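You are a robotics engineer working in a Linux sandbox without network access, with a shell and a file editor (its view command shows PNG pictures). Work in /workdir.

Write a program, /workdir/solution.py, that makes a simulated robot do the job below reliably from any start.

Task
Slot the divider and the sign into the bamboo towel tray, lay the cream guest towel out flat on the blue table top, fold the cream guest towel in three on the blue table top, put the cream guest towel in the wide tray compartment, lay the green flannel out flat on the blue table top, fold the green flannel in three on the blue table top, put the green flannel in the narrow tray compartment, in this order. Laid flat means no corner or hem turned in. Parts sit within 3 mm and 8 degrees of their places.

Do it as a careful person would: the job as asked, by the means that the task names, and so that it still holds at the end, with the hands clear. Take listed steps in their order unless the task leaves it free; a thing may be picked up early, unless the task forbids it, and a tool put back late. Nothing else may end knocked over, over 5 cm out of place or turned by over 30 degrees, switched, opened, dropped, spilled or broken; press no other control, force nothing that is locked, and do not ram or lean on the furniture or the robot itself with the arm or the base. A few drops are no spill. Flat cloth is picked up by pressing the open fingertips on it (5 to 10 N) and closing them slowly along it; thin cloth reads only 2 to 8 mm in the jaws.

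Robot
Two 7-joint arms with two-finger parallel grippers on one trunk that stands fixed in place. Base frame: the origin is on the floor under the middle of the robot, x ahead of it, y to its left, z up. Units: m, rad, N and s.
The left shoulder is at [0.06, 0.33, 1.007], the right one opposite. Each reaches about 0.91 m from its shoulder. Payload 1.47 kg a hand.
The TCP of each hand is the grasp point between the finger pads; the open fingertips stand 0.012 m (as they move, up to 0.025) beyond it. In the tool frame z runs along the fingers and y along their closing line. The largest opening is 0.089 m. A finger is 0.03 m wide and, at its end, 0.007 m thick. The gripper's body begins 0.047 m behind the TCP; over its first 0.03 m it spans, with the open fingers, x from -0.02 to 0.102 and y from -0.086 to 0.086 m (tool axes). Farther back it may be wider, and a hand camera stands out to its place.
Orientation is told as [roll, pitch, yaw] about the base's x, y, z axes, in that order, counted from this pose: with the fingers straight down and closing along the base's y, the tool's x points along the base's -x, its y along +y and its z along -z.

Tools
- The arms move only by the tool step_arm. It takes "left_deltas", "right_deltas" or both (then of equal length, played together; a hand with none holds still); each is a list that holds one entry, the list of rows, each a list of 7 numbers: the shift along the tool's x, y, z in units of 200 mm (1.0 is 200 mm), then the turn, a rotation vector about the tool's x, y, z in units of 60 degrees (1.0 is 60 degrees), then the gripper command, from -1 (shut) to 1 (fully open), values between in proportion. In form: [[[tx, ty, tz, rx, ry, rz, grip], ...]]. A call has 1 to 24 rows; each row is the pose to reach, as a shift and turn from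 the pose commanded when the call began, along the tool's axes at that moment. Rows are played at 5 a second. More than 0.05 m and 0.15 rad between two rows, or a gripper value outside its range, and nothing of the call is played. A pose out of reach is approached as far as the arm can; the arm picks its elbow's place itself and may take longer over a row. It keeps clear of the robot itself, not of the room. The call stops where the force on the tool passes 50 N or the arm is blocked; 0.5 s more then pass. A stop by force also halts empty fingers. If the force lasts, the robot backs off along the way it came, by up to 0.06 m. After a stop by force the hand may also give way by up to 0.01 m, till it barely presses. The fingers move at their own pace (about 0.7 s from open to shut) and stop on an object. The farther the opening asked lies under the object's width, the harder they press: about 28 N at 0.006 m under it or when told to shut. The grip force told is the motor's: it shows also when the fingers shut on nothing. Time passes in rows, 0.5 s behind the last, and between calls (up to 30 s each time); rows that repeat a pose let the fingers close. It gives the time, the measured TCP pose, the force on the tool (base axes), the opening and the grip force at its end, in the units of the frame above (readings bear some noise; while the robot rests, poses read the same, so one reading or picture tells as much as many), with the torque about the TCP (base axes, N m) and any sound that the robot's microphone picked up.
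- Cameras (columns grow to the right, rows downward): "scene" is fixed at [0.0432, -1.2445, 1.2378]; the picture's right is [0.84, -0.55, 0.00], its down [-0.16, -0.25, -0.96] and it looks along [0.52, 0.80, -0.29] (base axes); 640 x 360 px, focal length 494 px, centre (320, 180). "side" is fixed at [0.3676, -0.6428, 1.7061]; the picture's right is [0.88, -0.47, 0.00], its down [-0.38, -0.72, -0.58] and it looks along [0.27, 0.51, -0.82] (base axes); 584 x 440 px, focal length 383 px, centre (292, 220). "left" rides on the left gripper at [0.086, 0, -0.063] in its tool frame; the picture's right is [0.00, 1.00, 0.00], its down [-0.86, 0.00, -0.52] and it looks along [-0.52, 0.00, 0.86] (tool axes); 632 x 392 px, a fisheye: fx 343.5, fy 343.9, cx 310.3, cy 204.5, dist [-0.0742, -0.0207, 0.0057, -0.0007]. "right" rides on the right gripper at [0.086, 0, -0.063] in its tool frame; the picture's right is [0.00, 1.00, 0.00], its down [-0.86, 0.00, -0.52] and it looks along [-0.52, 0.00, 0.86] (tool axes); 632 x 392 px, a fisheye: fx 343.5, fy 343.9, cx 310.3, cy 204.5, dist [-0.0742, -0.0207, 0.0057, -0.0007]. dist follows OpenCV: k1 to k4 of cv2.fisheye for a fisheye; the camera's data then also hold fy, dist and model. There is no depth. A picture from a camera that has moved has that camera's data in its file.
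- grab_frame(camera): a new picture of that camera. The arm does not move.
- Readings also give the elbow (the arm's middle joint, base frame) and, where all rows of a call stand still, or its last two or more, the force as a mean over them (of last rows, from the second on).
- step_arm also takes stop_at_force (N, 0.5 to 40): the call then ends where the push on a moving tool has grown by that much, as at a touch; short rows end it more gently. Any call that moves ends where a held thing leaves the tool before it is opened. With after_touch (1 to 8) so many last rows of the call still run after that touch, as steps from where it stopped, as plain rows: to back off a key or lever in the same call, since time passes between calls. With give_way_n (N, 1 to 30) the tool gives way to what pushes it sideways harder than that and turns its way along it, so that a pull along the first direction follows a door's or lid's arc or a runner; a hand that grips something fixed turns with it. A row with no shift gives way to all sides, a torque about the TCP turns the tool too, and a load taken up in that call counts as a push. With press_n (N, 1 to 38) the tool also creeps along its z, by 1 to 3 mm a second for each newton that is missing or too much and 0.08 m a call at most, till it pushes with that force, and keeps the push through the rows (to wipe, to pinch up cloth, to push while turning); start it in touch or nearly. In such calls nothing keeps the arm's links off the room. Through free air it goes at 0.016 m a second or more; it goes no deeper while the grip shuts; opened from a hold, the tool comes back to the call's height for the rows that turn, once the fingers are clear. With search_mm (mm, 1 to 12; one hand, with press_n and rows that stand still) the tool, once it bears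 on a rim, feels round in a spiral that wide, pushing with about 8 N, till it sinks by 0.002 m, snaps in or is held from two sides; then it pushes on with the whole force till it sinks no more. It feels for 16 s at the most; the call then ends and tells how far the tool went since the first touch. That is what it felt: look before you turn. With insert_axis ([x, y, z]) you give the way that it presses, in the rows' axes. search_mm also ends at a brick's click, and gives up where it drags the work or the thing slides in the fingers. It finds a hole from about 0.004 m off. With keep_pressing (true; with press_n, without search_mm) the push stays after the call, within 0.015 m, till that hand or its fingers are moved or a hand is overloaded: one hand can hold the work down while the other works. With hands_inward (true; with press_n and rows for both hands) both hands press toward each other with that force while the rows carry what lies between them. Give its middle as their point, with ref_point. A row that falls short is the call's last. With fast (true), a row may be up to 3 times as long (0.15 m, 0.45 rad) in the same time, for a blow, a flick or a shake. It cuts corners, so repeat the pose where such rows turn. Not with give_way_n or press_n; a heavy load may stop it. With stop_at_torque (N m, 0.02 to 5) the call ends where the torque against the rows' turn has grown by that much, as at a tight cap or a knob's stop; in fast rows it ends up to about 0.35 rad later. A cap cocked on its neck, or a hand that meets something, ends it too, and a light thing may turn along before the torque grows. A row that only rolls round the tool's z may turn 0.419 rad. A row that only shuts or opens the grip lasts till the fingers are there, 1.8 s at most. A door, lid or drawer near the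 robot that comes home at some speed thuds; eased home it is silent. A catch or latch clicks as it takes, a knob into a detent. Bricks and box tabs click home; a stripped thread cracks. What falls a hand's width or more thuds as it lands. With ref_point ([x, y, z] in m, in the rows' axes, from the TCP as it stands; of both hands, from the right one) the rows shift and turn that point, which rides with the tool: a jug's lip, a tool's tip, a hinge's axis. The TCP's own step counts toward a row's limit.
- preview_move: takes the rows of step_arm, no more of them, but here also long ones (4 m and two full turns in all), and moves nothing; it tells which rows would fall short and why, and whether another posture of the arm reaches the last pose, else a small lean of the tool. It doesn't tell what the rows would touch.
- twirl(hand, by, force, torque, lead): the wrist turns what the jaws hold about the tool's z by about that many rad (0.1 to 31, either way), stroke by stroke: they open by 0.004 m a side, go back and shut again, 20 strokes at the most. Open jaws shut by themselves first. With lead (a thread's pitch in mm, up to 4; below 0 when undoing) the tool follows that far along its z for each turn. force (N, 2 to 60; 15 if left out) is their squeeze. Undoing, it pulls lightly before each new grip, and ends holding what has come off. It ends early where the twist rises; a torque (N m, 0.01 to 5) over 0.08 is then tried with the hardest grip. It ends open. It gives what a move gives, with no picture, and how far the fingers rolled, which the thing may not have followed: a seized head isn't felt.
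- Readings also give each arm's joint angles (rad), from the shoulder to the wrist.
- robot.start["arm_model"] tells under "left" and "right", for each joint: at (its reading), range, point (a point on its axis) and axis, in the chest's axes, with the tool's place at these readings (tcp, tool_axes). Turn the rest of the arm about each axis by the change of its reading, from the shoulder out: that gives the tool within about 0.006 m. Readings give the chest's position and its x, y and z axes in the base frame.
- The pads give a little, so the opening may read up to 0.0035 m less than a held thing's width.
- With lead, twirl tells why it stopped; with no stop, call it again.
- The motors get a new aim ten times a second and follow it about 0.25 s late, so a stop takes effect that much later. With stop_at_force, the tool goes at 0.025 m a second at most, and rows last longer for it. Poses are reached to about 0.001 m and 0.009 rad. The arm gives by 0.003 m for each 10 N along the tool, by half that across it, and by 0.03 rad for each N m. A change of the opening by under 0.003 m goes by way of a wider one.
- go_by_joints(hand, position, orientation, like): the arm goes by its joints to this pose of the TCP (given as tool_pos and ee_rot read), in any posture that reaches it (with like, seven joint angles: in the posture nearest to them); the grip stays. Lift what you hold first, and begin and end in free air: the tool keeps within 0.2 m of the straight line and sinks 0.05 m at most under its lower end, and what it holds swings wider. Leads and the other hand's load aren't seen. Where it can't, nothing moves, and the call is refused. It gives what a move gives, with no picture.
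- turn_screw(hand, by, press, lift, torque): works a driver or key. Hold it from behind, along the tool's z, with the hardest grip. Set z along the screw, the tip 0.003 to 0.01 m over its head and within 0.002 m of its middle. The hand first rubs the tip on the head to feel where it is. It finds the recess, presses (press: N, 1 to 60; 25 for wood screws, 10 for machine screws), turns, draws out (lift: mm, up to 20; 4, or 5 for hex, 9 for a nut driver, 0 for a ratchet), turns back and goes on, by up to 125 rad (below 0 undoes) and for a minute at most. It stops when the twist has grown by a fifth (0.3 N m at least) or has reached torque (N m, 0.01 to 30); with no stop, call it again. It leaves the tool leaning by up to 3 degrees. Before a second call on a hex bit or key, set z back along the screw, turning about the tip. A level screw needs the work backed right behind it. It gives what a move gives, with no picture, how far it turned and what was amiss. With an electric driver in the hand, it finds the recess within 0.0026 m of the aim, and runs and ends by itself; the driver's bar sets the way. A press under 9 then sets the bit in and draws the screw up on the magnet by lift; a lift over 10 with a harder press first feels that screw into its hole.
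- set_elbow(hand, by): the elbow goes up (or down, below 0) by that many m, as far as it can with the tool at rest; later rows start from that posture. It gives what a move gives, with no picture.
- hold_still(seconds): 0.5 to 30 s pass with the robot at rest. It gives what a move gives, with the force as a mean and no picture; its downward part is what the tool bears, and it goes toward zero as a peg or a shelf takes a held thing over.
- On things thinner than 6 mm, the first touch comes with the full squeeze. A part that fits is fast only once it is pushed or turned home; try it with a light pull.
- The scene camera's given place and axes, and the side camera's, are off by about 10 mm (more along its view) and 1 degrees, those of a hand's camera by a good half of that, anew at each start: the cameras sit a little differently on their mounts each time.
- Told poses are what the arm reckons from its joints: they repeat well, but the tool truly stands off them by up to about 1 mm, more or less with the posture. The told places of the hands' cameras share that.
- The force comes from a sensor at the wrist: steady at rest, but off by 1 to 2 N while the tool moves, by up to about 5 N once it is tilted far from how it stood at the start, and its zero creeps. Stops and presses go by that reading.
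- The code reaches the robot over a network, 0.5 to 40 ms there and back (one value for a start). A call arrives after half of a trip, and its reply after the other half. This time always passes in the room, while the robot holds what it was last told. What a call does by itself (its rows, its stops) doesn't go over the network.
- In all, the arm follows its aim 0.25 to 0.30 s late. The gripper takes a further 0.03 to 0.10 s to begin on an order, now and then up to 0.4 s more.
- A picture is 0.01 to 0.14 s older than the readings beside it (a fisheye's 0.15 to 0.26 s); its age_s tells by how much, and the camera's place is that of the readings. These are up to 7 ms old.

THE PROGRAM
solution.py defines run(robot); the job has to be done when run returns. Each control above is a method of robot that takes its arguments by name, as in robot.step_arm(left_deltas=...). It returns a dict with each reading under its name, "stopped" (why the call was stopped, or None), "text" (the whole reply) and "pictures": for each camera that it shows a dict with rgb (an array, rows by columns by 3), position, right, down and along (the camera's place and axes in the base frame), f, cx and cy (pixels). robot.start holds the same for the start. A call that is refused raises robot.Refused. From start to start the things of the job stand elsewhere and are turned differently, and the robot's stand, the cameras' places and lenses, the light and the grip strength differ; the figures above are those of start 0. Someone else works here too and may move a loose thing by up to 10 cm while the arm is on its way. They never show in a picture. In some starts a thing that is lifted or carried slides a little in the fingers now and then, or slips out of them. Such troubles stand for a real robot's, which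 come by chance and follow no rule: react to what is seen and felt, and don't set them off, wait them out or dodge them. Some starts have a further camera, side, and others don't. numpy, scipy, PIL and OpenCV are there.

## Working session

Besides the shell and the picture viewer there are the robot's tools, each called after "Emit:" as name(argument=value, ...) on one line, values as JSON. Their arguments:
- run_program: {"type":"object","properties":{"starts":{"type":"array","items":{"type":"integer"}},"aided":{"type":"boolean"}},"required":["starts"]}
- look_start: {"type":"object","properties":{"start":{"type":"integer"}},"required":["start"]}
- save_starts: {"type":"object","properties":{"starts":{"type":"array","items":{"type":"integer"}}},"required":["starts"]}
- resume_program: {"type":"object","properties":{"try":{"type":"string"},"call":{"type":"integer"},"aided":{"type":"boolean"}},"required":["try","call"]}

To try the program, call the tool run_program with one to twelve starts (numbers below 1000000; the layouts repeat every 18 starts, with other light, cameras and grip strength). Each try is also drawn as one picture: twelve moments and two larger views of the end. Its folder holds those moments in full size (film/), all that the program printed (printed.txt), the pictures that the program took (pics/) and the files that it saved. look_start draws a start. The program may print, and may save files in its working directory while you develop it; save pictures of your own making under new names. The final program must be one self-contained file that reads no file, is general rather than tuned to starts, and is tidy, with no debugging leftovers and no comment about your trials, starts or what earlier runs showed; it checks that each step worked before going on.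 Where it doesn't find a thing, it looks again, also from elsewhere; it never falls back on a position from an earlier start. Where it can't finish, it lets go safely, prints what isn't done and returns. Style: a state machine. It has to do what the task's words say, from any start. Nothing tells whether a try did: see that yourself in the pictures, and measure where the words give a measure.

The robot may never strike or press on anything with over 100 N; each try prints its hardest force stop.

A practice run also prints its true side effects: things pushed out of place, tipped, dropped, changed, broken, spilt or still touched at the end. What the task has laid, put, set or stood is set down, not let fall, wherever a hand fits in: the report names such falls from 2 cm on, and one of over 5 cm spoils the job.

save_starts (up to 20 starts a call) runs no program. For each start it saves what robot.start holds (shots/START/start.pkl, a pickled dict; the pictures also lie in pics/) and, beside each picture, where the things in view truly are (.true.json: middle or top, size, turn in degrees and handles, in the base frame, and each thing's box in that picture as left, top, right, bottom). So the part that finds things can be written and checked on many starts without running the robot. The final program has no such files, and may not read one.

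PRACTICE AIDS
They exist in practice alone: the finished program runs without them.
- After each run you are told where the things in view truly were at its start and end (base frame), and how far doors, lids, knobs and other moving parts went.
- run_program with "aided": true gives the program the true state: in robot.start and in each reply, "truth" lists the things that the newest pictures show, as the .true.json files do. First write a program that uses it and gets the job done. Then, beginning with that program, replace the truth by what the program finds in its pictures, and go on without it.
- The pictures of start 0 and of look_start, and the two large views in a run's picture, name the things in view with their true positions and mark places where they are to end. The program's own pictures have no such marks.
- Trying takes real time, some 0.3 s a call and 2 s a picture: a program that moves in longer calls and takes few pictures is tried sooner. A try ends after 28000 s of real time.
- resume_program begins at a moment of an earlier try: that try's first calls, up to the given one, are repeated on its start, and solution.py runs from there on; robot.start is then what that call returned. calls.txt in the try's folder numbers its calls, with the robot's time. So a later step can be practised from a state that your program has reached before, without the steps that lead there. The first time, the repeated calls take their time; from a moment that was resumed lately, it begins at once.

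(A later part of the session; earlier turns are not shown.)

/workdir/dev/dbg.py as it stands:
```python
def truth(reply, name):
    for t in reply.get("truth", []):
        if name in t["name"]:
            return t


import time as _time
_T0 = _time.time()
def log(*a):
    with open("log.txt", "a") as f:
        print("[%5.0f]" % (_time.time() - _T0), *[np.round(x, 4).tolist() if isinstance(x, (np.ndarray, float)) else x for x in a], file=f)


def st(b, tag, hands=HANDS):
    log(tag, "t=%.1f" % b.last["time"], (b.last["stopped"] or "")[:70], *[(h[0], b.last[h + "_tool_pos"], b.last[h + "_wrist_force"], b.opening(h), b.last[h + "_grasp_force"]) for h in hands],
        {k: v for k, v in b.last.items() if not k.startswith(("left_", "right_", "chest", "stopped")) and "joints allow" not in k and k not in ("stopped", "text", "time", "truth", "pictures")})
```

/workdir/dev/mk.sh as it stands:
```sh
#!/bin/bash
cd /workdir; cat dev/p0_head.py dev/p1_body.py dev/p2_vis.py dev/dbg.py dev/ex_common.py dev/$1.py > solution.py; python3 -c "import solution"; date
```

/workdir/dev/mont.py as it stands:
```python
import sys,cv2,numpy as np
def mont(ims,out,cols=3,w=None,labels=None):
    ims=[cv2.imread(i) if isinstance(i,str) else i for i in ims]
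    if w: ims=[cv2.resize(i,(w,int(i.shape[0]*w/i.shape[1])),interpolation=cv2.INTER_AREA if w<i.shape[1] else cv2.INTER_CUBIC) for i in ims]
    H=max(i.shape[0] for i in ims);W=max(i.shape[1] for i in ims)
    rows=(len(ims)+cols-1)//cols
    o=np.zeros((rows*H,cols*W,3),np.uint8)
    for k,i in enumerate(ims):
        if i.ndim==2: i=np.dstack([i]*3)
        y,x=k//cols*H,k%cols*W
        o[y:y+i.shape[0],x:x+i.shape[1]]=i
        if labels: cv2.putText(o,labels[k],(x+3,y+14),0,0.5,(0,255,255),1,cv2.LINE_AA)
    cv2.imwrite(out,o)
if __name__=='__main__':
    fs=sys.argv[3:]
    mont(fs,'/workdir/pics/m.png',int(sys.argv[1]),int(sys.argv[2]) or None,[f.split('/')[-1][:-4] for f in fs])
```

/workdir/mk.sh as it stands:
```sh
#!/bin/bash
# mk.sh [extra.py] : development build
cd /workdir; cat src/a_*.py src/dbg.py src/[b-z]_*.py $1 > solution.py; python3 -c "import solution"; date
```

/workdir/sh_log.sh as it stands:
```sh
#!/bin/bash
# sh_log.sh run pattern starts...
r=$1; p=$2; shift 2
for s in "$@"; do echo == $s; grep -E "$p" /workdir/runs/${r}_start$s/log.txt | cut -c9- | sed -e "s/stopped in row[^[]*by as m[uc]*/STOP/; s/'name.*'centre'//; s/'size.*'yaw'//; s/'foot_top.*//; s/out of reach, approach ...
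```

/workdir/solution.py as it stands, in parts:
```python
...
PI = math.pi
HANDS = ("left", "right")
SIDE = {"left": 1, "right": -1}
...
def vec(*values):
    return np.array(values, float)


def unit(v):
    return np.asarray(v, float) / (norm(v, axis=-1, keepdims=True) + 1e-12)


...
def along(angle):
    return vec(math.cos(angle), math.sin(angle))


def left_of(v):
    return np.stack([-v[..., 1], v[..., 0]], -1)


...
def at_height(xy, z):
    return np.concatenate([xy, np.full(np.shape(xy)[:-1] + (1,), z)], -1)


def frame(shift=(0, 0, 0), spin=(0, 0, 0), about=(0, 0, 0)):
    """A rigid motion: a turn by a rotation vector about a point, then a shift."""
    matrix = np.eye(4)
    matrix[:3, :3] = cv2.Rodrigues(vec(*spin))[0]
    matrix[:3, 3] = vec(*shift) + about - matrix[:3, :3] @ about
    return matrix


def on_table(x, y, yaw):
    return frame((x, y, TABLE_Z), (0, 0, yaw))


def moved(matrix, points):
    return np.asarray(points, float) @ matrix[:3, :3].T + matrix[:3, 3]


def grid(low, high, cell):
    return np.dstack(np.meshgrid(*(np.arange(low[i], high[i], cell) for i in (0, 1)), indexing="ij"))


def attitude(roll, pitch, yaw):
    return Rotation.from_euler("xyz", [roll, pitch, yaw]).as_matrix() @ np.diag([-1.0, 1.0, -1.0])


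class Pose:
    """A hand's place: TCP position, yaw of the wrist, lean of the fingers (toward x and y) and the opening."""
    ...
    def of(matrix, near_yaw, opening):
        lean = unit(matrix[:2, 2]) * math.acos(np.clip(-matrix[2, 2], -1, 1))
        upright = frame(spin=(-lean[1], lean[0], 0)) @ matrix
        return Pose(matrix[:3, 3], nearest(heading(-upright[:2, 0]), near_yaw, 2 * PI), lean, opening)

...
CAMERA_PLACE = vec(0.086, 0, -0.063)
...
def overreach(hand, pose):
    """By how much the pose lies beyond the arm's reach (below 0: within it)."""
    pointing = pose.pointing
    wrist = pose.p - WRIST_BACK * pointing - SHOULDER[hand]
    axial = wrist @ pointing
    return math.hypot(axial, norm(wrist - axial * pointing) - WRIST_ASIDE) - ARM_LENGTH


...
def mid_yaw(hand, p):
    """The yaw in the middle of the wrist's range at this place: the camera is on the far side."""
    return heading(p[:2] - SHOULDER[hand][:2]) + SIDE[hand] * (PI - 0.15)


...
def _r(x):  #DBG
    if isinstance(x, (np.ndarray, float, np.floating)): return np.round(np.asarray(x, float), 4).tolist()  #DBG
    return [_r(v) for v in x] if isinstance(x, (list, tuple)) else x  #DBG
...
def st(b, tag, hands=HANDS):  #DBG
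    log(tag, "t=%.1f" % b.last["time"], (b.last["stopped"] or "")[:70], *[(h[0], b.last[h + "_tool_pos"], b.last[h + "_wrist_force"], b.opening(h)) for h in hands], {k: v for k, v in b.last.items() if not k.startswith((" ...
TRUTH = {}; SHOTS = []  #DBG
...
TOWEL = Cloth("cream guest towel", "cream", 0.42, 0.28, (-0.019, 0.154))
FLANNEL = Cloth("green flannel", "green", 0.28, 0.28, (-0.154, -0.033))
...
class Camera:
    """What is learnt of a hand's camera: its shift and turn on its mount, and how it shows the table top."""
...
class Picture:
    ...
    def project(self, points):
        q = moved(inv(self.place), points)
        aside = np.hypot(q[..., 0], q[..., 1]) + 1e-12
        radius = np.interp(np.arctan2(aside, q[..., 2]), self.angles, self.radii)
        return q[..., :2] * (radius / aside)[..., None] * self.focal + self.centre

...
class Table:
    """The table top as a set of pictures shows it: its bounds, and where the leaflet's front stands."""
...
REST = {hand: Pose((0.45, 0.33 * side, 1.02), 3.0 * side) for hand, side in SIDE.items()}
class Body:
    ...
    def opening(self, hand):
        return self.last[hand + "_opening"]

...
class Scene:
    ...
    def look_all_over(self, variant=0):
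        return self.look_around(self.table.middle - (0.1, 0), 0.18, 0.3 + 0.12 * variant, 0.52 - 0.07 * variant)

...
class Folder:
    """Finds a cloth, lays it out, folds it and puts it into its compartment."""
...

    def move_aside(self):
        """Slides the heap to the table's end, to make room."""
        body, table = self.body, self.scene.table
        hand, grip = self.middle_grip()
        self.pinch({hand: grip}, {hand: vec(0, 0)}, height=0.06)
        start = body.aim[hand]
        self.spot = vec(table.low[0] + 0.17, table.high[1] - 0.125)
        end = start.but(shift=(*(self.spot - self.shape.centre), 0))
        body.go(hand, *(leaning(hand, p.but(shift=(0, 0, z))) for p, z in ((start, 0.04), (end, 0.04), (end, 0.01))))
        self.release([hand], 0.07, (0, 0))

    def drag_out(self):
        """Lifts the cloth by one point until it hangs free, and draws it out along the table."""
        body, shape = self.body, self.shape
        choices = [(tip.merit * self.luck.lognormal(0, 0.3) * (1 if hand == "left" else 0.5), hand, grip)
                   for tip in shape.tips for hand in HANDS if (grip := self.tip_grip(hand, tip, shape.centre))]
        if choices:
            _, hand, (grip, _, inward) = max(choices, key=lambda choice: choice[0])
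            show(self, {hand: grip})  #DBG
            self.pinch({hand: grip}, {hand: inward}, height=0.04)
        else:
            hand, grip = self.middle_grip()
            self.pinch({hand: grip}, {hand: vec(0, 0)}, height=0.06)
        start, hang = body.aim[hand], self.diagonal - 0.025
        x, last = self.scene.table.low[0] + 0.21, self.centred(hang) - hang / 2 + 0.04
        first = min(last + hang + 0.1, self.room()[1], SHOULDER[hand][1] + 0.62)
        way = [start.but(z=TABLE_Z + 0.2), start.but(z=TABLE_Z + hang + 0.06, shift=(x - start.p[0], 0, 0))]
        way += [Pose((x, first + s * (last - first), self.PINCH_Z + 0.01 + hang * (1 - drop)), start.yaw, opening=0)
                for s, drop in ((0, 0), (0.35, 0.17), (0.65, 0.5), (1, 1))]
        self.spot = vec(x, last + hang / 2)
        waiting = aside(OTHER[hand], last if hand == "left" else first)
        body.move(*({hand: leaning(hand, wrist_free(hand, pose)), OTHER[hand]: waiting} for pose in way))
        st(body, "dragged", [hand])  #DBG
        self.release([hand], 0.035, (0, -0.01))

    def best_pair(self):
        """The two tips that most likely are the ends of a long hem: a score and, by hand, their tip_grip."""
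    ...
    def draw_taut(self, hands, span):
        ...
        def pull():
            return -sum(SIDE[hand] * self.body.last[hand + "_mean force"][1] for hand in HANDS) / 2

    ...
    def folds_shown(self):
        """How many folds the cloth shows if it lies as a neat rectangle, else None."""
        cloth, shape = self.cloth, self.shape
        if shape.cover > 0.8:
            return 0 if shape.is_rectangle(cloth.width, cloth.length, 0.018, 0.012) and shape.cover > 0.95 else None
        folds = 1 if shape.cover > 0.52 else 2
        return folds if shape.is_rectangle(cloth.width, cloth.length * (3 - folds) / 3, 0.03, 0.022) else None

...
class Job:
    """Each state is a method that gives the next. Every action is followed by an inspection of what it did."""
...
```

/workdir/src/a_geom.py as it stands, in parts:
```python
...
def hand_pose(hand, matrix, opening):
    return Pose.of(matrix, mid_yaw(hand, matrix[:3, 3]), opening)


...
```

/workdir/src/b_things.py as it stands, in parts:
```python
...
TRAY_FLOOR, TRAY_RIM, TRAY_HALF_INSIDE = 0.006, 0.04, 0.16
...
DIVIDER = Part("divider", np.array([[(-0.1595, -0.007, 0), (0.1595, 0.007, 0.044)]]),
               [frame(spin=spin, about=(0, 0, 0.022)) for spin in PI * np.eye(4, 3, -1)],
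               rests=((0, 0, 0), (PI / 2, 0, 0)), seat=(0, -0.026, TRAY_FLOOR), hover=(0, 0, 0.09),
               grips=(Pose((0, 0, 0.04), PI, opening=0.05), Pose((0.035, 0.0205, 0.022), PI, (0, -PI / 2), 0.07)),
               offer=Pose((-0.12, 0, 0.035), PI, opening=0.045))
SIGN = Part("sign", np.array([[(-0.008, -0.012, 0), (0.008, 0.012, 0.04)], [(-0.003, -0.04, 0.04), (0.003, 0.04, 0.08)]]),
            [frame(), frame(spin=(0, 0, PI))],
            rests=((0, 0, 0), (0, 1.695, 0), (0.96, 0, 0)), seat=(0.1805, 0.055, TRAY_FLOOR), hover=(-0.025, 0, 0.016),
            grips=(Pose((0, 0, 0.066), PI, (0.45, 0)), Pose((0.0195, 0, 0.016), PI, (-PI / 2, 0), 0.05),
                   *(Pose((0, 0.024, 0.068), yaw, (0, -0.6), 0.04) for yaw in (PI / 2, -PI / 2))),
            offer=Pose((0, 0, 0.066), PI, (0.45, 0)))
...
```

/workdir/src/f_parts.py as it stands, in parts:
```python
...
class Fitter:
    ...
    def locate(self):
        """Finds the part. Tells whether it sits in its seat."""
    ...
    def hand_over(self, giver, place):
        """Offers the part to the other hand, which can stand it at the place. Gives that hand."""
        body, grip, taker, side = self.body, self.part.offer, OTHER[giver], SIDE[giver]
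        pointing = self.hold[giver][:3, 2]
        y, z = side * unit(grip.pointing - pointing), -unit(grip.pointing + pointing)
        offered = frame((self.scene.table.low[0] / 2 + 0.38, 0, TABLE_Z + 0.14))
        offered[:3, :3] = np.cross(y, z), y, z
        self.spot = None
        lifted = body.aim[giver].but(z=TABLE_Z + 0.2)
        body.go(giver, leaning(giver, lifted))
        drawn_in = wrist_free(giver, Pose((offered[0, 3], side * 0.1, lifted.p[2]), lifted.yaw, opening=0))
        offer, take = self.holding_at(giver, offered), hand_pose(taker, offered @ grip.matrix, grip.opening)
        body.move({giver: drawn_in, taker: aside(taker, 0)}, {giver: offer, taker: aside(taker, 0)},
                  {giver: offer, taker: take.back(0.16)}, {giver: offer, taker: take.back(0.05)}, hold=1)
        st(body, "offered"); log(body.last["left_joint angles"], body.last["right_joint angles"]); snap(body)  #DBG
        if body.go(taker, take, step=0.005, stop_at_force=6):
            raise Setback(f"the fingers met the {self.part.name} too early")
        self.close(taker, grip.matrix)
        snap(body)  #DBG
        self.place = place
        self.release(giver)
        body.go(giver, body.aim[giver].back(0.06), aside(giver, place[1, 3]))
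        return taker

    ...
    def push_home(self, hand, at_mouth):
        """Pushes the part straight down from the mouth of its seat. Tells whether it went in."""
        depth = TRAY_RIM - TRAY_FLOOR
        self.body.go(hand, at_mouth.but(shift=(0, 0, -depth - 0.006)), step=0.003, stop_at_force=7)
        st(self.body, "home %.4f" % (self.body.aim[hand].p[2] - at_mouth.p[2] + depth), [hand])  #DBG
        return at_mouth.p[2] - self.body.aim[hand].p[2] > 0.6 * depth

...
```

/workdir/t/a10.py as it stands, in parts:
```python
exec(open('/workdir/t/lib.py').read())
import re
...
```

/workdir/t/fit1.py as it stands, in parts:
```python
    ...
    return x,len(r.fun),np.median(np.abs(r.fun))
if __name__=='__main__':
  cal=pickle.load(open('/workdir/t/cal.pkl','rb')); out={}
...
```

```bash
cd /workdir; W=170 ./sh_log.sh 012 'peck|home|STATE|SETBACK|seat' 0 3 4 8; W=220 ./sh_log.sh 012 '.' 9 | tail -n +8; W=170 ./sh_log.sh 012 'peck|home|STATE|SETBACK|seat|part' 2
```

```text
== 0
STATE SURVEY divider t=0.0
STATE INSPECT_PART divider t=20.6
STATE SLOT_IN divider t=27.2
home -0.0060 t=63.8  ['r', [0.6643, -0.4522, 0.8115], [0.7, 0.2, 4.2], 0.014] 
STATE INSPECT_PART divider t=66.5
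seat 2043 0.9249
STATE INSPECT_PART sign t=71.0
STATE SLOT_IN sign t=75.4
peck 0 -0.0014 [0.0006, -0.0005] t=93.7 STOP ['r', [0.8448, -0.3705, 0.8457], [0.9, 1.8, -1.2], 0.0801] 
peck 1 -0.0027 [-0.001, -0.0008] t=97.0 STOP ['r', [0.8439, -0.3711, 0.8444], [0.8, 1.0, -1.5], 0.0801] 
peck 2 -0.0014 [0.0006, 0.0006] t=100.0 STOP ['r', [0.8451, -0.3693, 0.8457], [1.1, 1.9, -1.4], 0.0801] 
peck 3 -0.0014 [0.0009, 0.0004] t=103.2 STOP ['r', [0.8454, -0.3695, 0.8457], [0.8, 1.5, -1.0], 0.0801] 
peck 4 -0.0174 [-0.0013, -0.0009] t=108.1  ['r', [0.843, -0.3711, 0.83], [0.4, -0.1, -1.9], 0.0801] 
home -0.0060 t=110.3  ['r', [0.8432, -0.3708, 0.812], [0.2, 0.5, 3.6], 0.0801] 
STATE INSPECT_PART sign t=112.6
seat 483 0.667
STATE MAKE_ROOM cream guest towel t=122.5
== 3
STATE SURVEY divider t=0.0
STATE INSPECT_PART divider t=19.8
STATE SLOT_IN divider t=26.6
home -0.0021 t=55.2 STOP ['r', [0.5617, -0.2495, 0.7854], [0.4, -0.3, 0.9], 0.014] 
STATE INSPECT_PART divider t=57.1
seat 2109 0.911
STATE INSPECT_PART sign t=61.7
STATE BRING sign t=66.7
STATE INSPECT_PART sign t=90.3
STATE SLOT_IN sign t=97.8
peck 0 -0.0039 [-0.0005, 0.0012] t=115.6 STOP ['r', [0.7423, -0.1659, 0.8467], [0.1, -0.4, 0.5], 0.0799] 
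peck 1 -0.0061 [-0.0003, -0.0005] t=118.8 STOP ['r', [0.7423, -0.1675, 0.8445], [1.3, -0.6, -0.2], 0.0799] 
peck 2 -0.0221 [-0.0006, -0.0005] t=123.7  ['r', [0.742, -0.1675, 0.8293], [0.0, -0.6, 0.0], 0.0799] 
home -0.0060 t=125.4  ['r', [0.7421, -0.1672, 0.8127], [-0.2, -0.6, 2.3], 0.0799] 
STATE INSPECT_PART sign t=127.5
seat 551 0.8009
STATE MAKE_ROOM cream guest towel t=131.1
== 4
STATE SURVEY divider t=0.0
STATE INSPECT_PART divider t=20.3
STATE SLOT_IN divider t=27.1
home -0.0021 t=56.1 STOP ['r', [0.6106, -0.4009, 0.7854], [0.3, 0.1, 0.1], 0.0139] 
STATE INSPECT_PART divider t=58.4
seat 2112 0.8968
STATE INSPECT_PART sign t=62.8
STATE BRING sign t=67.3
STATE INSPECT_PART sign t=91.0
STATE SLOT_IN sign t=100.1
peck 0 -0.0120 [-0.0003, -0.0003] t=118.4  ['r', [0.7909, -0.3201, 0.8416], [0.1, 0.3, -0.5], 0.08] 
home -0.0060 t=121.0  ['r', [0.7914, -0.32, 0.8149], [-0.1, 0.2, 1.4], 0.08] 
STATE INSPECT_PART sign t=123.8
seat 577 0.6854
STATE MAKE_ROOM cream guest towel t=127.9
== 8
STATE SURVEY divider t=0.0
STATE INSPECT_PART divider t=23.2
STATE SLOT_IN divider t=31.2
home -0.0007 t=60.8 STOP ['r', [0.6085, -0.6015, 0.7859], [0.3, 0.0, 0.3], 0.0141] 
STATE INSPECT_PART divider t=62.8
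seat 1997 0.9656
STATE INSPECT_PART sign t=67.4
STATE SLOT_IN sign t=72.3
peck 0 -0.0120 [-0.0, 0.0002] t=92.7  ['r', [0.7913, -0.5206, 0.8342], [-0.1, -0.5, 0.4], 0.08] 
home -0.0060 t=95.3  ['r', [0.7914, -0.5209, 0.8105], [-2.7, 0.2, 5.3], 0.08] 
STATE INSPECT_PART sign t=97.8
seat 439 0.8867
STATE MAKE_ROOM cream guest towel t=108.5
part divider [0.6001, -0.1094] 2532 0.7692 0.7767 [0.6, -0.1092, 0.762] [0.0, 0.0, 1.0] -0.2409
STATE SLOT_IN divider t=28.1
hover right 612 1.0 [0.0015, 0.002, -0.0005] 0.0061 -3.3825 [0.0, 0.0]
closed t=35.8  ['r', [0.5999, -0.11, 0.7794], [0.2, 0.1, 0.6], 0.014] 
! t=38.0 stopped in row 9 (right hand): the held thing left the tool; the comma ['r', [0.6028, -0.145, 0.8743], [1.2, -3.2, 0.4], 0.0] 
  q [[0.92, 0.55, -0.709, 1.71, 0.396, 1.04, 0.084]] [[[0.6164, -0.5017, 0.91], -3.141, [0.0, 0.0]]]
SETBACK stopped in row 9 (right hand): the held thing left the tool; the commanded pose is now the measured one
STATE RECOVER divider t=38.0
STATE INSPECT_PART divider t=39.8
unwind [[2.262, -0.644, -1.857, 1.059, -0.419, 1.477, 0.169]]
truth {: [0.592, -0.147, 0.747], : -123.0, 'tilt': 90, 
part divider [0.5928, -0.1482] 2275 0.8333 0.8286 [0.5928, -0.1484, 0.747] [-0.1815, -0.9834, 0.0] -0.1825
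STATE STAND_UP divider t=54.7
hover right 656 1.0 [0.0018, -0.0006, -0.0014] -0.0 -3.3241 [0.0, 0.0]
SETBACK the fingers met something on their way to the divider
STATE RECOVER divider t=65.8
STATE INSPECT_PART divider t=68.0
truth {: [0.557, -0.193, 0.747], : -101.0, 'tilt': 90, 
part divider [0.5572, -0.1938] 2343 0.7814 0.8315 [0.5564, -0.1944, 0.747] [-0.1909, -0.9816, 0.0] -0.1921
STATE STAND_UP divider t=72.3
hover right 659 1.0 [0.0022, 0.0003, -0.0014] 0.0 -3.3337 [0.0, 0.0]
closed t=86.0  ['r', [0.5907, -0.2011, 0.7678], [-0.4, -0.3, 2.2], 0.044] 
offered t=92.8  ['l', [0.4419, 0.061, 0.9402], [-2.0, -1.8, 0.8], 0.0447] ['r', [0.5961, 0.0006, 0.9095], [0.2, -0.3, -0.5], 0.044] 
[0.183, -0.099, 0.168, 2.389, 1.073, 0.873, -0.387] [0.66, 0.485, -0.374, 1.754, 1.169, 1.018, -0.375]
closed t=96.6  ['l', [0.4418, 0.0252, 0.905], [-1.4, -2.1, 1.6], 0.014] 
STATE INSPECT_PART divider t=110.6
truth {: [0.599, -0.012, 0.762], : 90.0, 'tilt': 180, 
part divider [0.6, 0.04] 2868 0.7063 0.7135 [0.6011, -0.0132, 0.762] [0.0, 0.0, 1.0] -3.1354
STATE SLOT_IN divider t=114.3
hover right 615 1.0 [0.0015, -0.0017, -0.0006] -0.0022 -3.1354 [0.0, 0.0]
closed t=122.2  ['r', [0.6004, -0.0144, 0.7802], [-0.2, 0.0, 1.1], 0.014] 
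tray [0.6157, -0.4759] 0.0002 741 1.0
line [-0.0, -0.0033, -0.009] [-0.0008, 0.0004, -0.0013] 1.0 seen [0.6172, -0.5067, 0.8819] tray z 0.7384 {: [0.615, -0.504, 0.891], : 90.0, 'tilt': 180, 
home -0.0060 t=142.8  ['r', [0.6121, -0.4999, 0.7861], [0.7, -0.8, -0.2], 0.014] 
STATE INSPECT_PART divider t=144.9
truth {: [0.61, -0.5, 0.768], : 90.0, 'tilt': 180, 
tray [0.6124, -0.4758] 0.0024 2802 0.7997
seat 2037 0.9615
STATE INSPECT_PART sign t=149.2
truth {: [0.647, 0.072, 0.78], : -100.0, 'tilt': 0, 
part sign [0.6475, 0.0725] 891 0.7724 0.7557 [0.6478, 0.0723, 0.78] [0.0, 0.0, 1.0] -0.1835
STATE SLOT_IN sign t=153.8
hover right 381 0.8668 [0.0003, -0.0029, -0.0008] 0.0038 -3.3251 [0.4424, -0.0821]
closed t=161.5  ['r', [0.6478, 0.0714, 0.8061], [0.2, -0.6, 0.7], 0.08] 
tray [0.6111, -0.4749] 0.0011 276 0.9985
line [-0.0025, -0.0014, -0.0078] [0.0004, -0.0067, -0.0003] 0.745 seen [0.7662, -0.4227, 0.8273] tray z 0.7375 {: [0.767, -0.421, 0.832], : -90.0, 'tilt': 0, 
peck 0 -0.0039 [0.0002, -0.0007] t=170.7 STOP ['r', [0.795, -0.4191, 0.8474], [0.0, -0.6, 0.8], 0.08] 
peck 1 -0.0034 [0.0007, 0.0001] t=173.6 STOP ['r', [0.7946, -0.418, 0.8479], [0.5, -0.6, 1.3], 0.08] 
peck 2 -0.0042 [0.0, -0.0004] t=176.6 STOP ['r', [0.7948, -0.4188, 0.8471], [0.0, 0.0, 0.7], 0.08] 
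peck 3 -0.0036 [0.0003, -0.0] t=179.5 STOP ['r', [0.795, -0.4183, 0.8477], [0.2, -0.7, 1.0], 0.08] 
peck 4 -0.0196 [-0.0006, 0.0003] t=184.5  ['r', [0.7936, -0.4176, 0.8312], [0.6, -1.3, 0.7], 0.08] 
home -0.0027 t=186.7 STOP ['r', [0.7936, -0.4178, 0.8146], [0.9, -0.8, 0.9], 0.08] 
STATE INSPECT_PART sign t=188.8
truth {: [0.792, -0.418, 0.786], : -90.0, 'tilt': 0, 
tray [0.612, -0.4744] 0.0027 2272 0.796
seat 526 0.7546
STATE MAKE_ROOM cream guest towel t=194.0
== 2
STATE SURVEY divider t=0.0
STATE INSPECT_PART divider t=27.3
part divider [0.6202, -0.2657] 2693 0.75 0.7461 [0.6216, -0.2629, 0.762] [0.0, 0.0, 1.0] -0.0925
STATE SLOT_IN divider t=34.9
SETBACK stopped in row 7 (right hand): the held thing left the tool; the commanded pose is now the measured one
STATE RECOVER divider t=44.9
STATE INSPECT_PART divider t=46.8
part divider [0.6227, -0.2857] 2557 0.6012 0.6955 [0.6223, -0.2852, 0.747] [-0.1262, -0.992, 0.0] -0.1265
STATE STAND_UP divider t=64.3
STATE INSPECT_PART divider t=103.3
part divider [0.5988, -0.1912] 2625 0.7517 0.7418 [0.5944, -0.1917, 0.762] [0.0, 0.0, 1.0] -0.0046
STATE SLOT_IN divider t=107.0
home -0.0060 t=136.2  ['r', [0.6135, -0.7001, 0.7919], [-1.9, 1.1, 4.0], 0.014] 
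STATE INSPECT_PART divider t=138.7
seat 2024 0.5851
STATE INSPECT_PART sign t=148.3
part sign [0.705, -0.1075] 736 0.8578 0.867 [0.704, -0.1093, 0.78] [0.0, 0.0, 1.0] -0.4323
STATE SLOT_IN sign t=153.3
peck 0 -0.0019 [0.0013, -0.0004] t=173.0 STOP ['r', [0.7953, -0.6186, 0.8497], [0.0, -1.2, 0.5], 0.08] 
peck 1 -0.0008 [-0.0006, 0.0011] t=175.7 STOP ['r', [0.794, -0.6167, 0.8508], [0.3, -0.7, 0.5], 0.08] 
peck 2 -0.0168 [-0.0, -0.0014] t=180.6  ['r', [0.7945, -0.6193, 0.8346], [0.1, -0.8, -0.4], 0.08] 
home -0.0060 t=182.7  ['r', [0.7947, -0.6188, 0.8168], [-1.2, 0.6, 5.1], 0.08] 
STATE INSPECT_PART sign t=185.8
seat 449 0.8252
STATE MAKE_ROOM cream guest towel t=191.2
```

View /workdir/runs/012_start9/film.png

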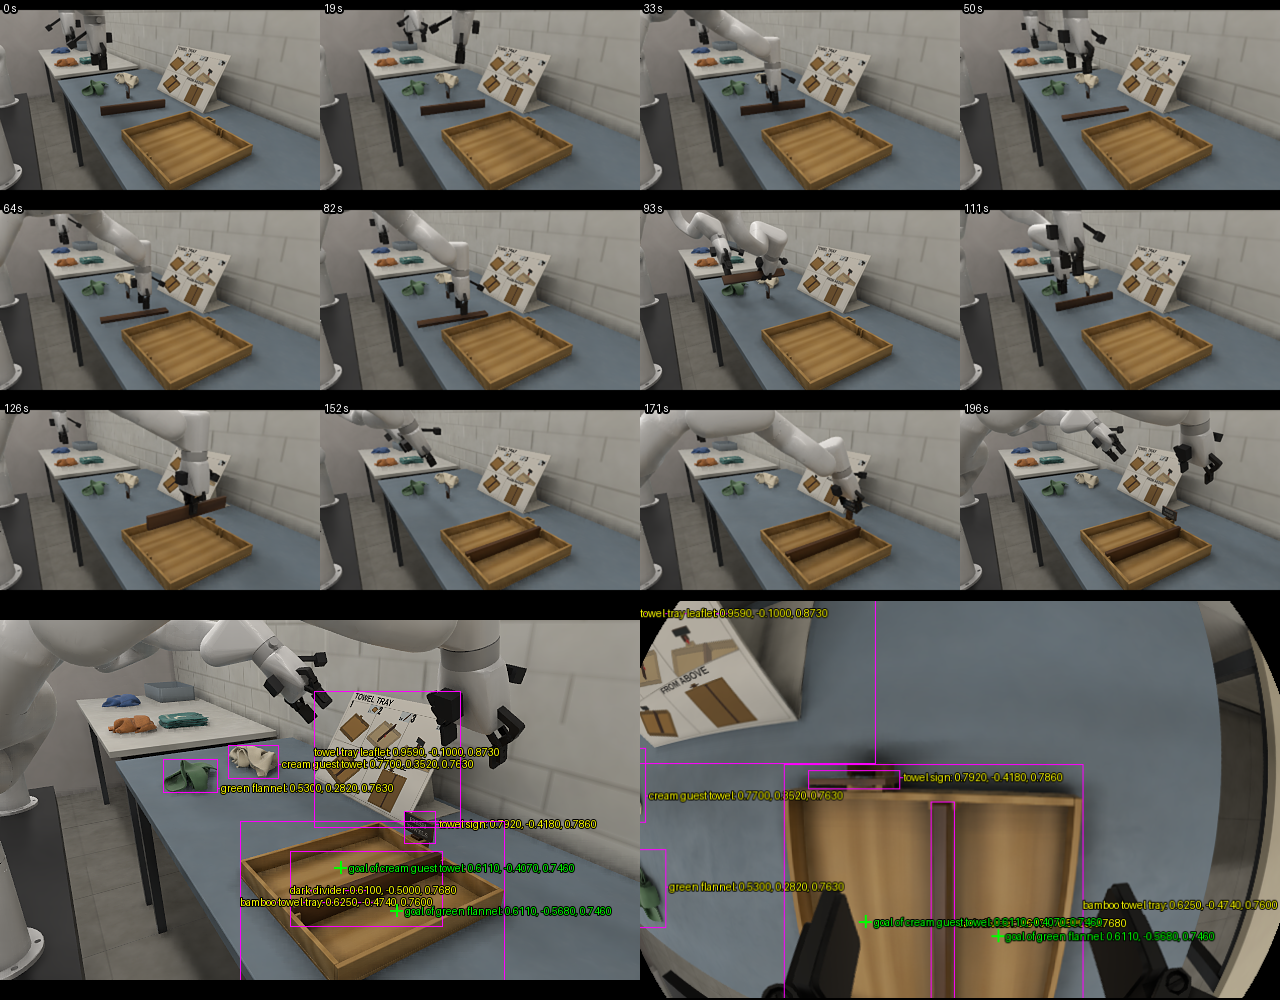

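```bash
cd /workdir; cat t/lib.py; sed -i 's/-depth - 0.006)), step=0.003/-depth - 0.012)), step=0.003/' src/f_parts.py
cat > t/mock.py <<'E'
import sys; sys.path.insert(0,'/workdir'); sys.path.insert(0,'/workdir/t')
import os; os.makedirs('/tmp/mock',exist_ok=True); os.chdir('/tmp/mock')
import solution as S, numpy as np, cv2, json, pickle
from solution import *
S.log=lambda *a: print(*[S._r(x) for x in a])
class Refused(Exception): pass
class Mock:
    Refused=Refused
    def __init__(s, xt, yt):
        s.M={h:REST[h].matrix for h in HANDS}; s.o={h:0.089 for h in HANDS}; s.t=0; s.yaw={h:REST[h].yaw for h in HANDS}
        s.xt,s.yt=xt,yt; s.polys={}
        s.start=s.reply()
    def reply(s, stopped=None):
        r=dict(time=s.t, stopped=stopped)
        for h in HANDS:
            M=s.M[h]; r[h+'_tool_pos']=M[:3,3].tolist(); r[h+'_ee_rot']=Rotation.from_matrix(M[:3,:3]@attitude(0,0,0)).as_euler('xyz').tolist()
            r[h+'_opening']=max(s.o[h],0.005); r[h+'_wrist_force']=[0,0,0]
            span=norm(s.M['left'][:3,3]-s.M['right'][:3,3]); r[h+'_mean force']=[0,-SIDE[h]*max(0,span-s.taut)*100 if hasattr(s,'taut') else 0,0]
            q7=SIDE[h]*(s.yaw[h]-mid_yaw(h,M[:3,3])); r[h+'_joint angles']=[0,0,0,0,0,0,q7]
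        return r
    def step_arm(s, left_deltas=None, right_deltas=None, **o):
        k=3 if o.get('fast') else 1
        for h,d in (('left',left_deltas),('right',right_deltas)):
            if d is None: continue
            rows=np.array(d[0]); assert 1<=len(rows)<=24
            prev=M0=s.M[h]
            for row in rows:
                M=M0@frame(row[:3]*.2,row[3:6]*PI/3); c=inv(prev)@M
                if norm(c[:3,3])>0.05*k or norm(Rotation.from_matrix(c[:3,:3]).as_rotvec())>0.15*k: raise Refused('row too long %s %s'%(norm(c[:3,3]),norm(Rotation.from_matrix(c[:3,:3]).as_rotvec())))
                p=Pose.of(M,s.yaw[h],0); s.yaw[h]=p.yaw
                if overreach(h,p)>0.005: print('   !! overreach',h,p.p.round(3),round(overreach(h,p),3))
                if abs(p.yaw-mid_yaw(h,p.p))>2.95: print('   !! wrist',h,p.p.round(3),round(p.yaw-mid_yaw(h,p.p),2))
                prev=M
            if 'press_n' in o: M[2,3]=0.769
            s.M[h]=M; s.o[h]=(row[6]+1)/2*.089
        s.t+=0.2*len(rows)+.5
        return s.reply()
    def grab_frame(s,camera):
        if camera not in HANDS: return {}
        M=s.M[camera]; R=M[:3,:3]
        d=dict(position=moved(M,CAMERA_PLACE),right=R@(0,1,0),down=R@unit(vec(-.86,0,-.52)),along=R@unit(vec(-.52,0,.86)),f=343.5,fy=343.9,cx=310.3,cy=204.5,dist=[-0.0742,-0.0207,0.0057,-0.0007],model='fisheye')
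        im=np.zeros((392,632,3),np.uint8); im[:]=(105,120,135); d['rgb']=im
        p=Picture(d,Camera())
        for c,poly in s.polys.items():
            poly=np.array(poly); e=np.linspace(poly,np.roll(poly,-1,0),20,axis=1).reshape(-1,2)
            cv2.fillPoly(im,[(16*p.project(at_height(e,.743))).astype(np.int32)],dict(cream=(175,170,160),green=(85,115,90))[c],16,4)
        return dict(pictures={camera:d})
def make(xt,yt):
    r=Mock(xt,yt); j=Job(r); t=Table.__new__(Table); t.middle=vec(xt,yt); t.low=t.middle-(.358,.748); t.high=t.middle+(.358,.748); t.cells=grid(t.low,t.high,t.CELL); t.leaflet=on_table(xt+.137,yt,0)
    j.scene.table=t; j.scene.tray=on_table(xt-.11,yt-.375,0); j.scene.find_tray=lambda p:None
    return r,j
def rect(c,d,w,a=0): return [c+x*d/2*along(a)+y*w/2*left_of(along(a)) for x,y in((-1,-1),(1,-1),(1,1),(-1,1))]
if __name__=='__main__':
  for xt,yt in [(.72,-.2),(.77,-.05),(.67,.15),(.57,-.35),(.62,0)]:
    print('=====',xt,yt)
    r,j=make(xt,yt); m=vec(xt,yt)
    r.polys=dict(cream=rect(m+(.02,.43),.15,.2,.3),green=rect(m+(-.2,.35),.15,.15,.5))
    pics=j.scene.look_all_over()
    for c in (TOWEL,FLANNEL):
        f=Folder(j.scene,c,pics); r.taut=c.length-.04
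        def do(name,*a):
            t=r.t
            try: getattr(f,name)(*a)
            except (Setback,Refused) as e: print('   !! FAIL',name,e)
            print('--',name,'%.1f s'%(r.t-t))
        S.log=lambda *a:None
        f.locate()
        if c is FLANNEL: do('move_aside'); f.locate()
        do('drag_out')
        r.polys[c.colour]=rect(f.spot,.2,.3,.4); f.locate(); sc,pair=f.best_pair()
        if pair: do('spread',pair)
        else: print('no pair')
        ce=vec(xt-.358+.055+.14,f.spot[1]); side=-1 if ce[1]>=0 else 1
        r.polys[c.colour]=rect(ce,c.width,c.length); f.locate(); print(ce,f.folds_shown()); do('fold',side,0)
        r.polys[c.colour]=rect(ce-(0,side*c.length/6),c.width,c.length*2/3); f.locate(); print(f.folds_shown()); do('fold',-side,1)
        r.polys[c.colour]=rect(ce,c.width,c.length/3); f.locate(); print(f.folds_shown()); do('stow')
        del r.polys[c.colour]
E
./mk.sh; time python3 t/mock.py
```

```text
import sys,time,pickle,json,glob,os; sys.path.insert(0,'/workdir/dev')
from mont import mont
for _f in sorted(glob.glob('/workdir/src/[a-z]_*.py')): exec(compile(open(_f).read(),_f,'exec'))
exec(open('/workdir/src/dbg.py').read())
VERB=[True]
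def log(*a):
    if VERB[0]: print('   ',*[_r(x) for x in a])
np.set_printoptions(suppress=True,linewidth=200)
def load(f):
    d=json.load(open(f[:-4]+'.json')); d['rgb']=cv2.imread(f)[...,::-1].copy(); return d
def tr(s):
    T={}
    for f in glob.glob(f'/workdir/shots/{s}/pics/*.true.json'):
        for t in json.load(open(f))['things']: T[t['name']]=t
    return T
_a=math.atan2(.5165,.8563); MOUNT=frame(CAMERA_PLACE); MOUNT[:3,:3]=np.array([[0,1,0],[-math.cos(_a),0,-math.sin(_a)],[-math.sin(_a),0,math.cos(_a)]]).T
def pic(f,cams,opening=MAX_OPENING):
    p=Picture(load(f),cams[f[:-4].split('_')[-1]]); p.tool=p.told@inv(MOUNT); p.hide_fingers(p.tool,opening); p.name=f.split('/')[-1]; return p
def overlay(p):
    im=p.rgb[...,::-1].copy()
    for c,col in (('table',(255,0,0)),('bamboo',(0,200,255)),('cream',(255,255,255)),('green',(0,255,0)),('dark',(0,0,255))):
        m=p.mask(c); im[m]=im[m]*0.5+np.array(col)*0.5
    for c in cv2.findContours(p.clear,cv2.RETR_LIST,1)[0]: cv2.drawContours(im,[c],0,(255,0,255),1)
    return im
def draw(im,p,boxes,place,col=(0,255,255),k=1):
    for b in boxes:
        C=np.array(list(itertools.product(*b.T)))
        for i,j in itertools.combinations(range(8),2):
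            if (C[i]!=C[j]).sum()==1:
                uv=p.project(moved(place,np.linspace(C[i],C[j],12))); cv2.polylines(im,[(((uv+.5)*k-.5)*16).astype(np.int32)],False,col,1,cv2.LINE_AA,4)
class Run:
    def __init__(s,name):
        s.dir='/workdir/runs/'+name; k=s.k=json.load(open(s.dir+'/keep.json')); s.cams={h:Camera() for h in HANDS}
        for h in HANDS: s.cams[h].mount=np.array(k['mounts'][h]); s.cams[h].blue=np.array(k['blue'][h])
        t=s.table=Table.__new__(Table); t.low,t.high,t.leaflet=(np.array(k[n]) for n in ('low','high','leaflet')); t.middle=(t.low+t.high)/2; t.cells=grid(t.low,t.high,t.CELL)
        s.tray=np.array(k['tray']); s.files=[f for f in sorted(glob.glob(s.dir+'/pics/*.png')) if ('left' in f or 'right' in f) and '/000_' not in f]
    def pic(s,i):
        sh=s.k['shots']; p=pic(s.files[i],s.cams,sh[i][1] if i<len(sh) else MAX_OPENING); p.keep_to(s.table); return p
    def pics(s,i,n=4): return [s.pic(j) for j in range(i,i+n)]
    def truth(s,i):
        T={}
        f=s.files[i][:-4]+'.true.json'
        return {t['name']:t for t in json.load(open(f))['things']} if os.path.exists(f) else None
def sheet(ims,cols,name='/workdir/pics/m.png',w=None):
    if w: ims=[cv2.resize(i,(w,int(i.shape[0]*w/i.shape[1])),interpolation=cv2.INTER_AREA) for i in ims]
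    H=max(i.shape[0] for i in ims); W=max(i.shape[1] for i in ims); ims=[np.pad(i,((0,H-i.shape[0]),(0,W-i.shape[1]),(0,0))) for i in ims]
    ims+= [0*ims[0]]*(-len(ims)%cols); cv2.imwrite(name,np.vstack([np.hstack(ims[i:i+cols]) for i in range(0,len(ims),cols)]))
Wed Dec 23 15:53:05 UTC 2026
===== 0.72 -0.2
-- drag_out 16.6 s
-- spread 23.0 s
[0.557 0.   ] None
   !! overreach right [ 0.704 -0.033  0.847] 0.005
   !! overreach right [ 0.704 -0.015  0.838] 0.012
   !! overreach right [0.704 0.001 0.827] 0.018
   !! overreach right [0.704 0.013 0.814] 0.022
   !! overreach right [0.704 0.02  0.799] 0.024
   !! overreach right [0.704 0.022 0.783] 0.024
   !! overreach right [0.704 0.022 0.783] 0.024
   !! overreach right [0.704 0.032 0.8  ] 0.01
-- fold 10.3 s
None
   !! overreach left [ 0.695 -0.001  0.855] 0.013
   !! overreach left [ 0.704 -0.018  0.847] 0.028
   !! overreach left [ 0.711 -0.033  0.835] 0.04
   !! overreach left [ 0.717 -0.044  0.822] 0.048
   !! overreach left [ 0.72  -0.05   0.806] 0.053
   !! overreach left [ 0.721 -0.053  0.79 ] 0.055
   !! overreach left [ 0.721 -0.053  0.79 ] 0.055
   !! overreach left [ 0.724 -0.059  0.802] 0.035
   !! overreach left [ 0.727 -0.064  0.813] 0.015
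-- fold 10.3 s
None
   !! overreach right [6.820e-01 1.000e-03 1.032e+00] 0.01
   !! overreach right [6.820e-01 1.000e-03 1.072e+00] 0.027
   !! overreach right [ 0.683 -0.023  1.073] 0.019
   !! overreach right [ 0.684 -0.047  1.073] 0.011
-- stow 22.1 s
   !! FAIL move_aside row too long 0.05999999999999994 5.766025030474534e-17
-- move_aside 7.0 s
-- drag_out 15.2 s
-- spread 18.2 s
[0.557 0.   ] 0
-- fold 9.9 s
1
-- fold 9.9 s
2
   !! overreach right [0.674 0.    1.032] 0.013
   !! overreach right [0.674 0.    1.072] 0.03
   !! overreach right [ 0.674 -0.025  1.072] 0.02
   !! overreach right [ 0.675 -0.049  1.073] 0.01
-- stow 23.3 s
===== 0.77 -0.05
   !! overreach left [0.775 0.291 0.809] 0.008
   !! overreach left [0.778 0.292 0.809] 0.011
   !! overreach left [0.778 0.292 0.809] 0.011
-- drag_out 17.2 s
-- spread 26.9 s
[0.607 0.   ] 0
   !! overreach right [ 0.725 -0.075  0.852] 0.009
   !! overreach right [ 0.725 -0.054  0.851] 0.017
   !! overreach right [ 0.725 -0.033  0.847] 0.024
   !! overreach right [ 0.725 -0.015  0.838] 0.031
   !! overreach right [0.725 0.001 0.827] 0.036
   !! overreach right [0.725 0.012 0.814] 0.04
   !! overreach right [0.725 0.02  0.799] 0.043
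   !! overreach right [0.725 0.022 0.783] 0.043
   !! overreach right [0.725 0.022 0.783] 0.043
   !! overreach right [0.725 0.032 0.8  ] 0.019
-- fold 10.3 s
1
   !! overreach left [0.728 0.094 0.856] 0.006
   !! overreach left [0.729 0.072 0.859] 0.015
   !! overreach left [0.729 0.049 0.859] 0.023
   !! overreach left [0.73  0.027 0.855] 0.032
   !! overreach left [0.73  0.008 0.847] 0.039
   !! overreach left [ 0.73  -0.009  0.835] 0.045
   !! overreach left [ 0.731 -0.021  0.822] 0.05
   !! overreach left [ 0.731 -0.028  0.806] 0.052
   !! overreach left [ 0.731 -0.031  0.79 ] 0.052
   !! overreach left [ 0.731 -0.031  0.79 ] 0.052
   !! overreach left [ 0.731 -0.041  0.808] 0.024
-- fold 10.3 s
2
   !! overreach right [ 0.723 -0.     1.032] 0.012
   !! overreach right [ 0.723 -0.     1.072] 0.028
   !! overreach right [ 0.725 -0.024  1.073] 0.022
   !! overreach right [ 0.726 -0.048  1.073] 0.016
   !! overreach right [ 0.728 -0.072  1.073] 0.011
   !! overreach right [ 0.73  -0.095  1.074] 0.006
-- stow 20.4 s
   !! FAIL move_aside row too long 0.05999999999999985 1.4899858619229626e-08
-- move_aside 7.4 s
-- drag_out 15.4 s
-- spread 18.8 s
[0.607 0.   ] 0
   !! overreach right [ 0.725 -0.063  0.814] 0.009
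   !! overreach right [ 0.725 -0.052  0.816] 0.014
   !! overreach right [ 0.725 -0.04   0.816] 0.018
   !! overreach right [ 0.725 -0.03   0.814] 0.022
   !! overreach right [ 0.725 -0.02   0.81 ] 0.026
   !! overreach right [ 0.725 -0.012  0.805] 0.029
   !! overreach right [ 0.725 -0.006  0.798] 0.031
   !! overreach right [ 0.725 -0.002  0.791] 0.032
   !! overreach right [ 0.725 -0.001  0.783] 0.033
   !! overreach right [ 0.725 -0.001  0.783] 0.033
   !! overreach right [0.725 0.009 0.801] 0.016
-- fold 10.1 s
1
   !! overreach left [0.725 0.071 0.816] 0.006
   !! overreach left [0.725 0.059 0.82 ] 0.011
   !! overreach left [0.725 0.047 0.823] 0.016
   !! overreach left [0.725 0.034 0.823] 0.021
   !! overreach left [0.725 0.022 0.822] 0.026
   !! overreach left [0.725 0.012 0.818] 0.03
   !! overreach left [0.725 0.003 0.813] 0.033
   !! overreach left [ 0.725 -0.004  0.806] 0.036
   !! overreach left [ 0.725 -0.008  0.798] 0.037
   !! overreach left [ 0.725 -0.009  0.79 ] 0.037
   !! overreach left [ 0.725 -0.009  0.79 ] 0.037
   !! overreach left [ 0.725 -0.019  0.807] 0.016
-- fold 10.1 s
2
   !! overreach right [0.724 0.    1.032] 0.013
   !! overreach right [0.724 0.    1.072] 0.029
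   !! overreach right [ 0.725 -0.025  1.073] 0.021
   !! overreach right [ 0.726 -0.049  1.073] 0.013
   !! overreach right [ 0.727 -0.074  1.073] 0.007
-- stow 22.1 s
===== 0.67 0.15
-- drag_out 16.6 s
-- spread 26.5 s
[0.507 0.192] 0
   !! overreach right [0.625 0.117 0.852] 0.017
   !! overreach right [0.625 0.138 0.851] 0.03
   !! overreach right [0.625 0.159 0.847] 0.043
   !! overreach right [0.625 0.177 0.838] 0.054
   !! overreach right [0.625 0.193 0.827] 0.063
   !! overreach right [0.625 0.204 0.814] 0.07
   !! overreach right [0.625 0.212 0.799] 0.074
   !! overreach right [0.625 0.214 0.783] 0.075
   !! overreach right [0.625 0.214 0.783] 0.075
   !! overreach right [0.625 0.221 0.795] 0.048
   !! overreach right [0.625 0.227 0.806] 0.022
-- fold 10.5 s
1
-- fold 7.9 s
2
   !! overreach right [0.624 0.192 1.032] 0.008
   !! overreach right [0.624 0.192 1.072] 0.023
   !! overreach right [0.625 0.169 1.073] 0.017
   !! overreach right [0.627 0.146 1.073] 0.011
   !! overreach right [0.628 0.122 1.073] 0.006
-- stow 20.4 s
   !! FAIL move_aside row too long 0.05999999999999994 3.881641177588871e-16
-- move_aside 7.6 s
-- drag_out 15.4 s
-- spread 18.0 s
[0.507 0.122] 0
   !! overreach right [0.625 0.11  0.805] 0.008
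   !! overreach right [0.625 0.116 0.798] 0.011
   !! overreach right [0.625 0.12  0.791] 0.013
   !! overreach right [0.625 0.121 0.783] 0.014
   !! overreach right [0.625 0.121 0.783] 0.014
-- fold 9.9 s
1
-- fold 9.9 s
2
   !! overreach right [0.624 0.122 1.032] 0.011
   !! overreach right [0.624 0.122 1.072] 0.027
   !! overreach right [0.625 0.098 1.073] 0.018
   !! overreach right [0.626 0.073 1.073] 0.009
-- stow 21.0 s
===== 0.57 -0.35
-- drag_out 16.6 s
-- spread 23.3 s
[ 0.407 -0.082] None
-- fold 9.9 s
None
-- fold 10.1 s
None
-- stow 22.5 s
   !! FAIL move_aside row too long 0.05999999999999994 5.703713400093842e-16
-- move_aside 6.8 s
-- drag_out 14.8 s
-- spread 17.6 s
[ 0.407 -0.012] 0
-- fold 9.9 s
1
-- fold 9.9 s
2
   !! overreach right [ 0.547 -0.819  1.078] 0.006
   !! overreach right [ 0.547 -0.819  1.078] 0.006
   !! overreach right [ 0.547 -0.819  1.078] 0.006
   !! overreach right [ 0.547 -0.819  1.078] 0.006
   !! overreach right [ 0.547 -0.819  1.078] 0.006
-- stow 24.5 s
===== 0.62 0
-- drag_out 16.8 s
-- spread 24.1 s
[0.457 0.042] 0
-- fold 10.1 s
1
-- fold 10.1 s
2
   !! overreach right [0.573 0.042 1.072] 0.005
-- stow 20.4 s
   !! FAIL move_aside row too long 0.06000000000000006 8.921535772813402e-16
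-- move_aside 7.4 s
-- drag_out 15.6 s
-- spread 18.0 s
[0.457 0.   ] 0
-- fold 9.9 s
1
-- fold 9.9 s
2
-- stow 21.2 s
real	0m30.023s
user	0m29.105s
sys	0m1.690s
```

```bash
cd /workdir; python3 - <<'E'
import sys; sys.path.insert(0,'t')
from lib import *
for xt,yt in [(.77,-.05),(.67,-.25),(.72,-.3),(.67,.15),(.72,0),(.57,-.35),(.77,-.35),(.77,.15)]:
    tray=on_table(xt-.105,yt-.375,0)
    o=[]
    for part in (DIVIDER,SIGN):
        for z in (-0.04,0,0.02,0.09):
            p=hand_pose('right',tray@frame(vec(*part.seat[:2],TRAY_RIM+z))@part.grips[0].matrix,0); o.append(round(overreach('right',p),3))
    print(xt,yt,o)
E
grep -n "leaning(" src/*.py | wc -l
```

```text
0.77 -0.05 [-0.093, -0.09, -0.087, -0.073, -0.023, -0.023, -0.021, -0.012]
0.67 -0.25 [-0.111, -0.108, -0.106, -0.091, -0.078, -0.077, -0.075, -0.065]
0.72 -0.3 [-0.042, -0.039, -0.037, -0.024, -0.012, -0.011, -0.01, -0.0]
0.67 0.15 [-0.198, -0.195, -0.192, -0.174, -0.103, -0.102, -0.101, -0.09]
0.72 0 [-0.15, -0.147, -0.144, -0.128, -0.074, -0.074, -0.072, -0.062]
0.57 -0.35 [-0.125, -0.122, -0.12, -0.104, -0.118, -0.117, -0.115, -0.104]
0.77 -0.35 [0.027, 0.03, 0.032, 0.044, 0.055, 0.055, 0.057, 0.065]
0.77 0.15 [-0.099, -0.097, -0.094, -0.079, -0.006, -0.005, -0.004, 0.005]
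17
```

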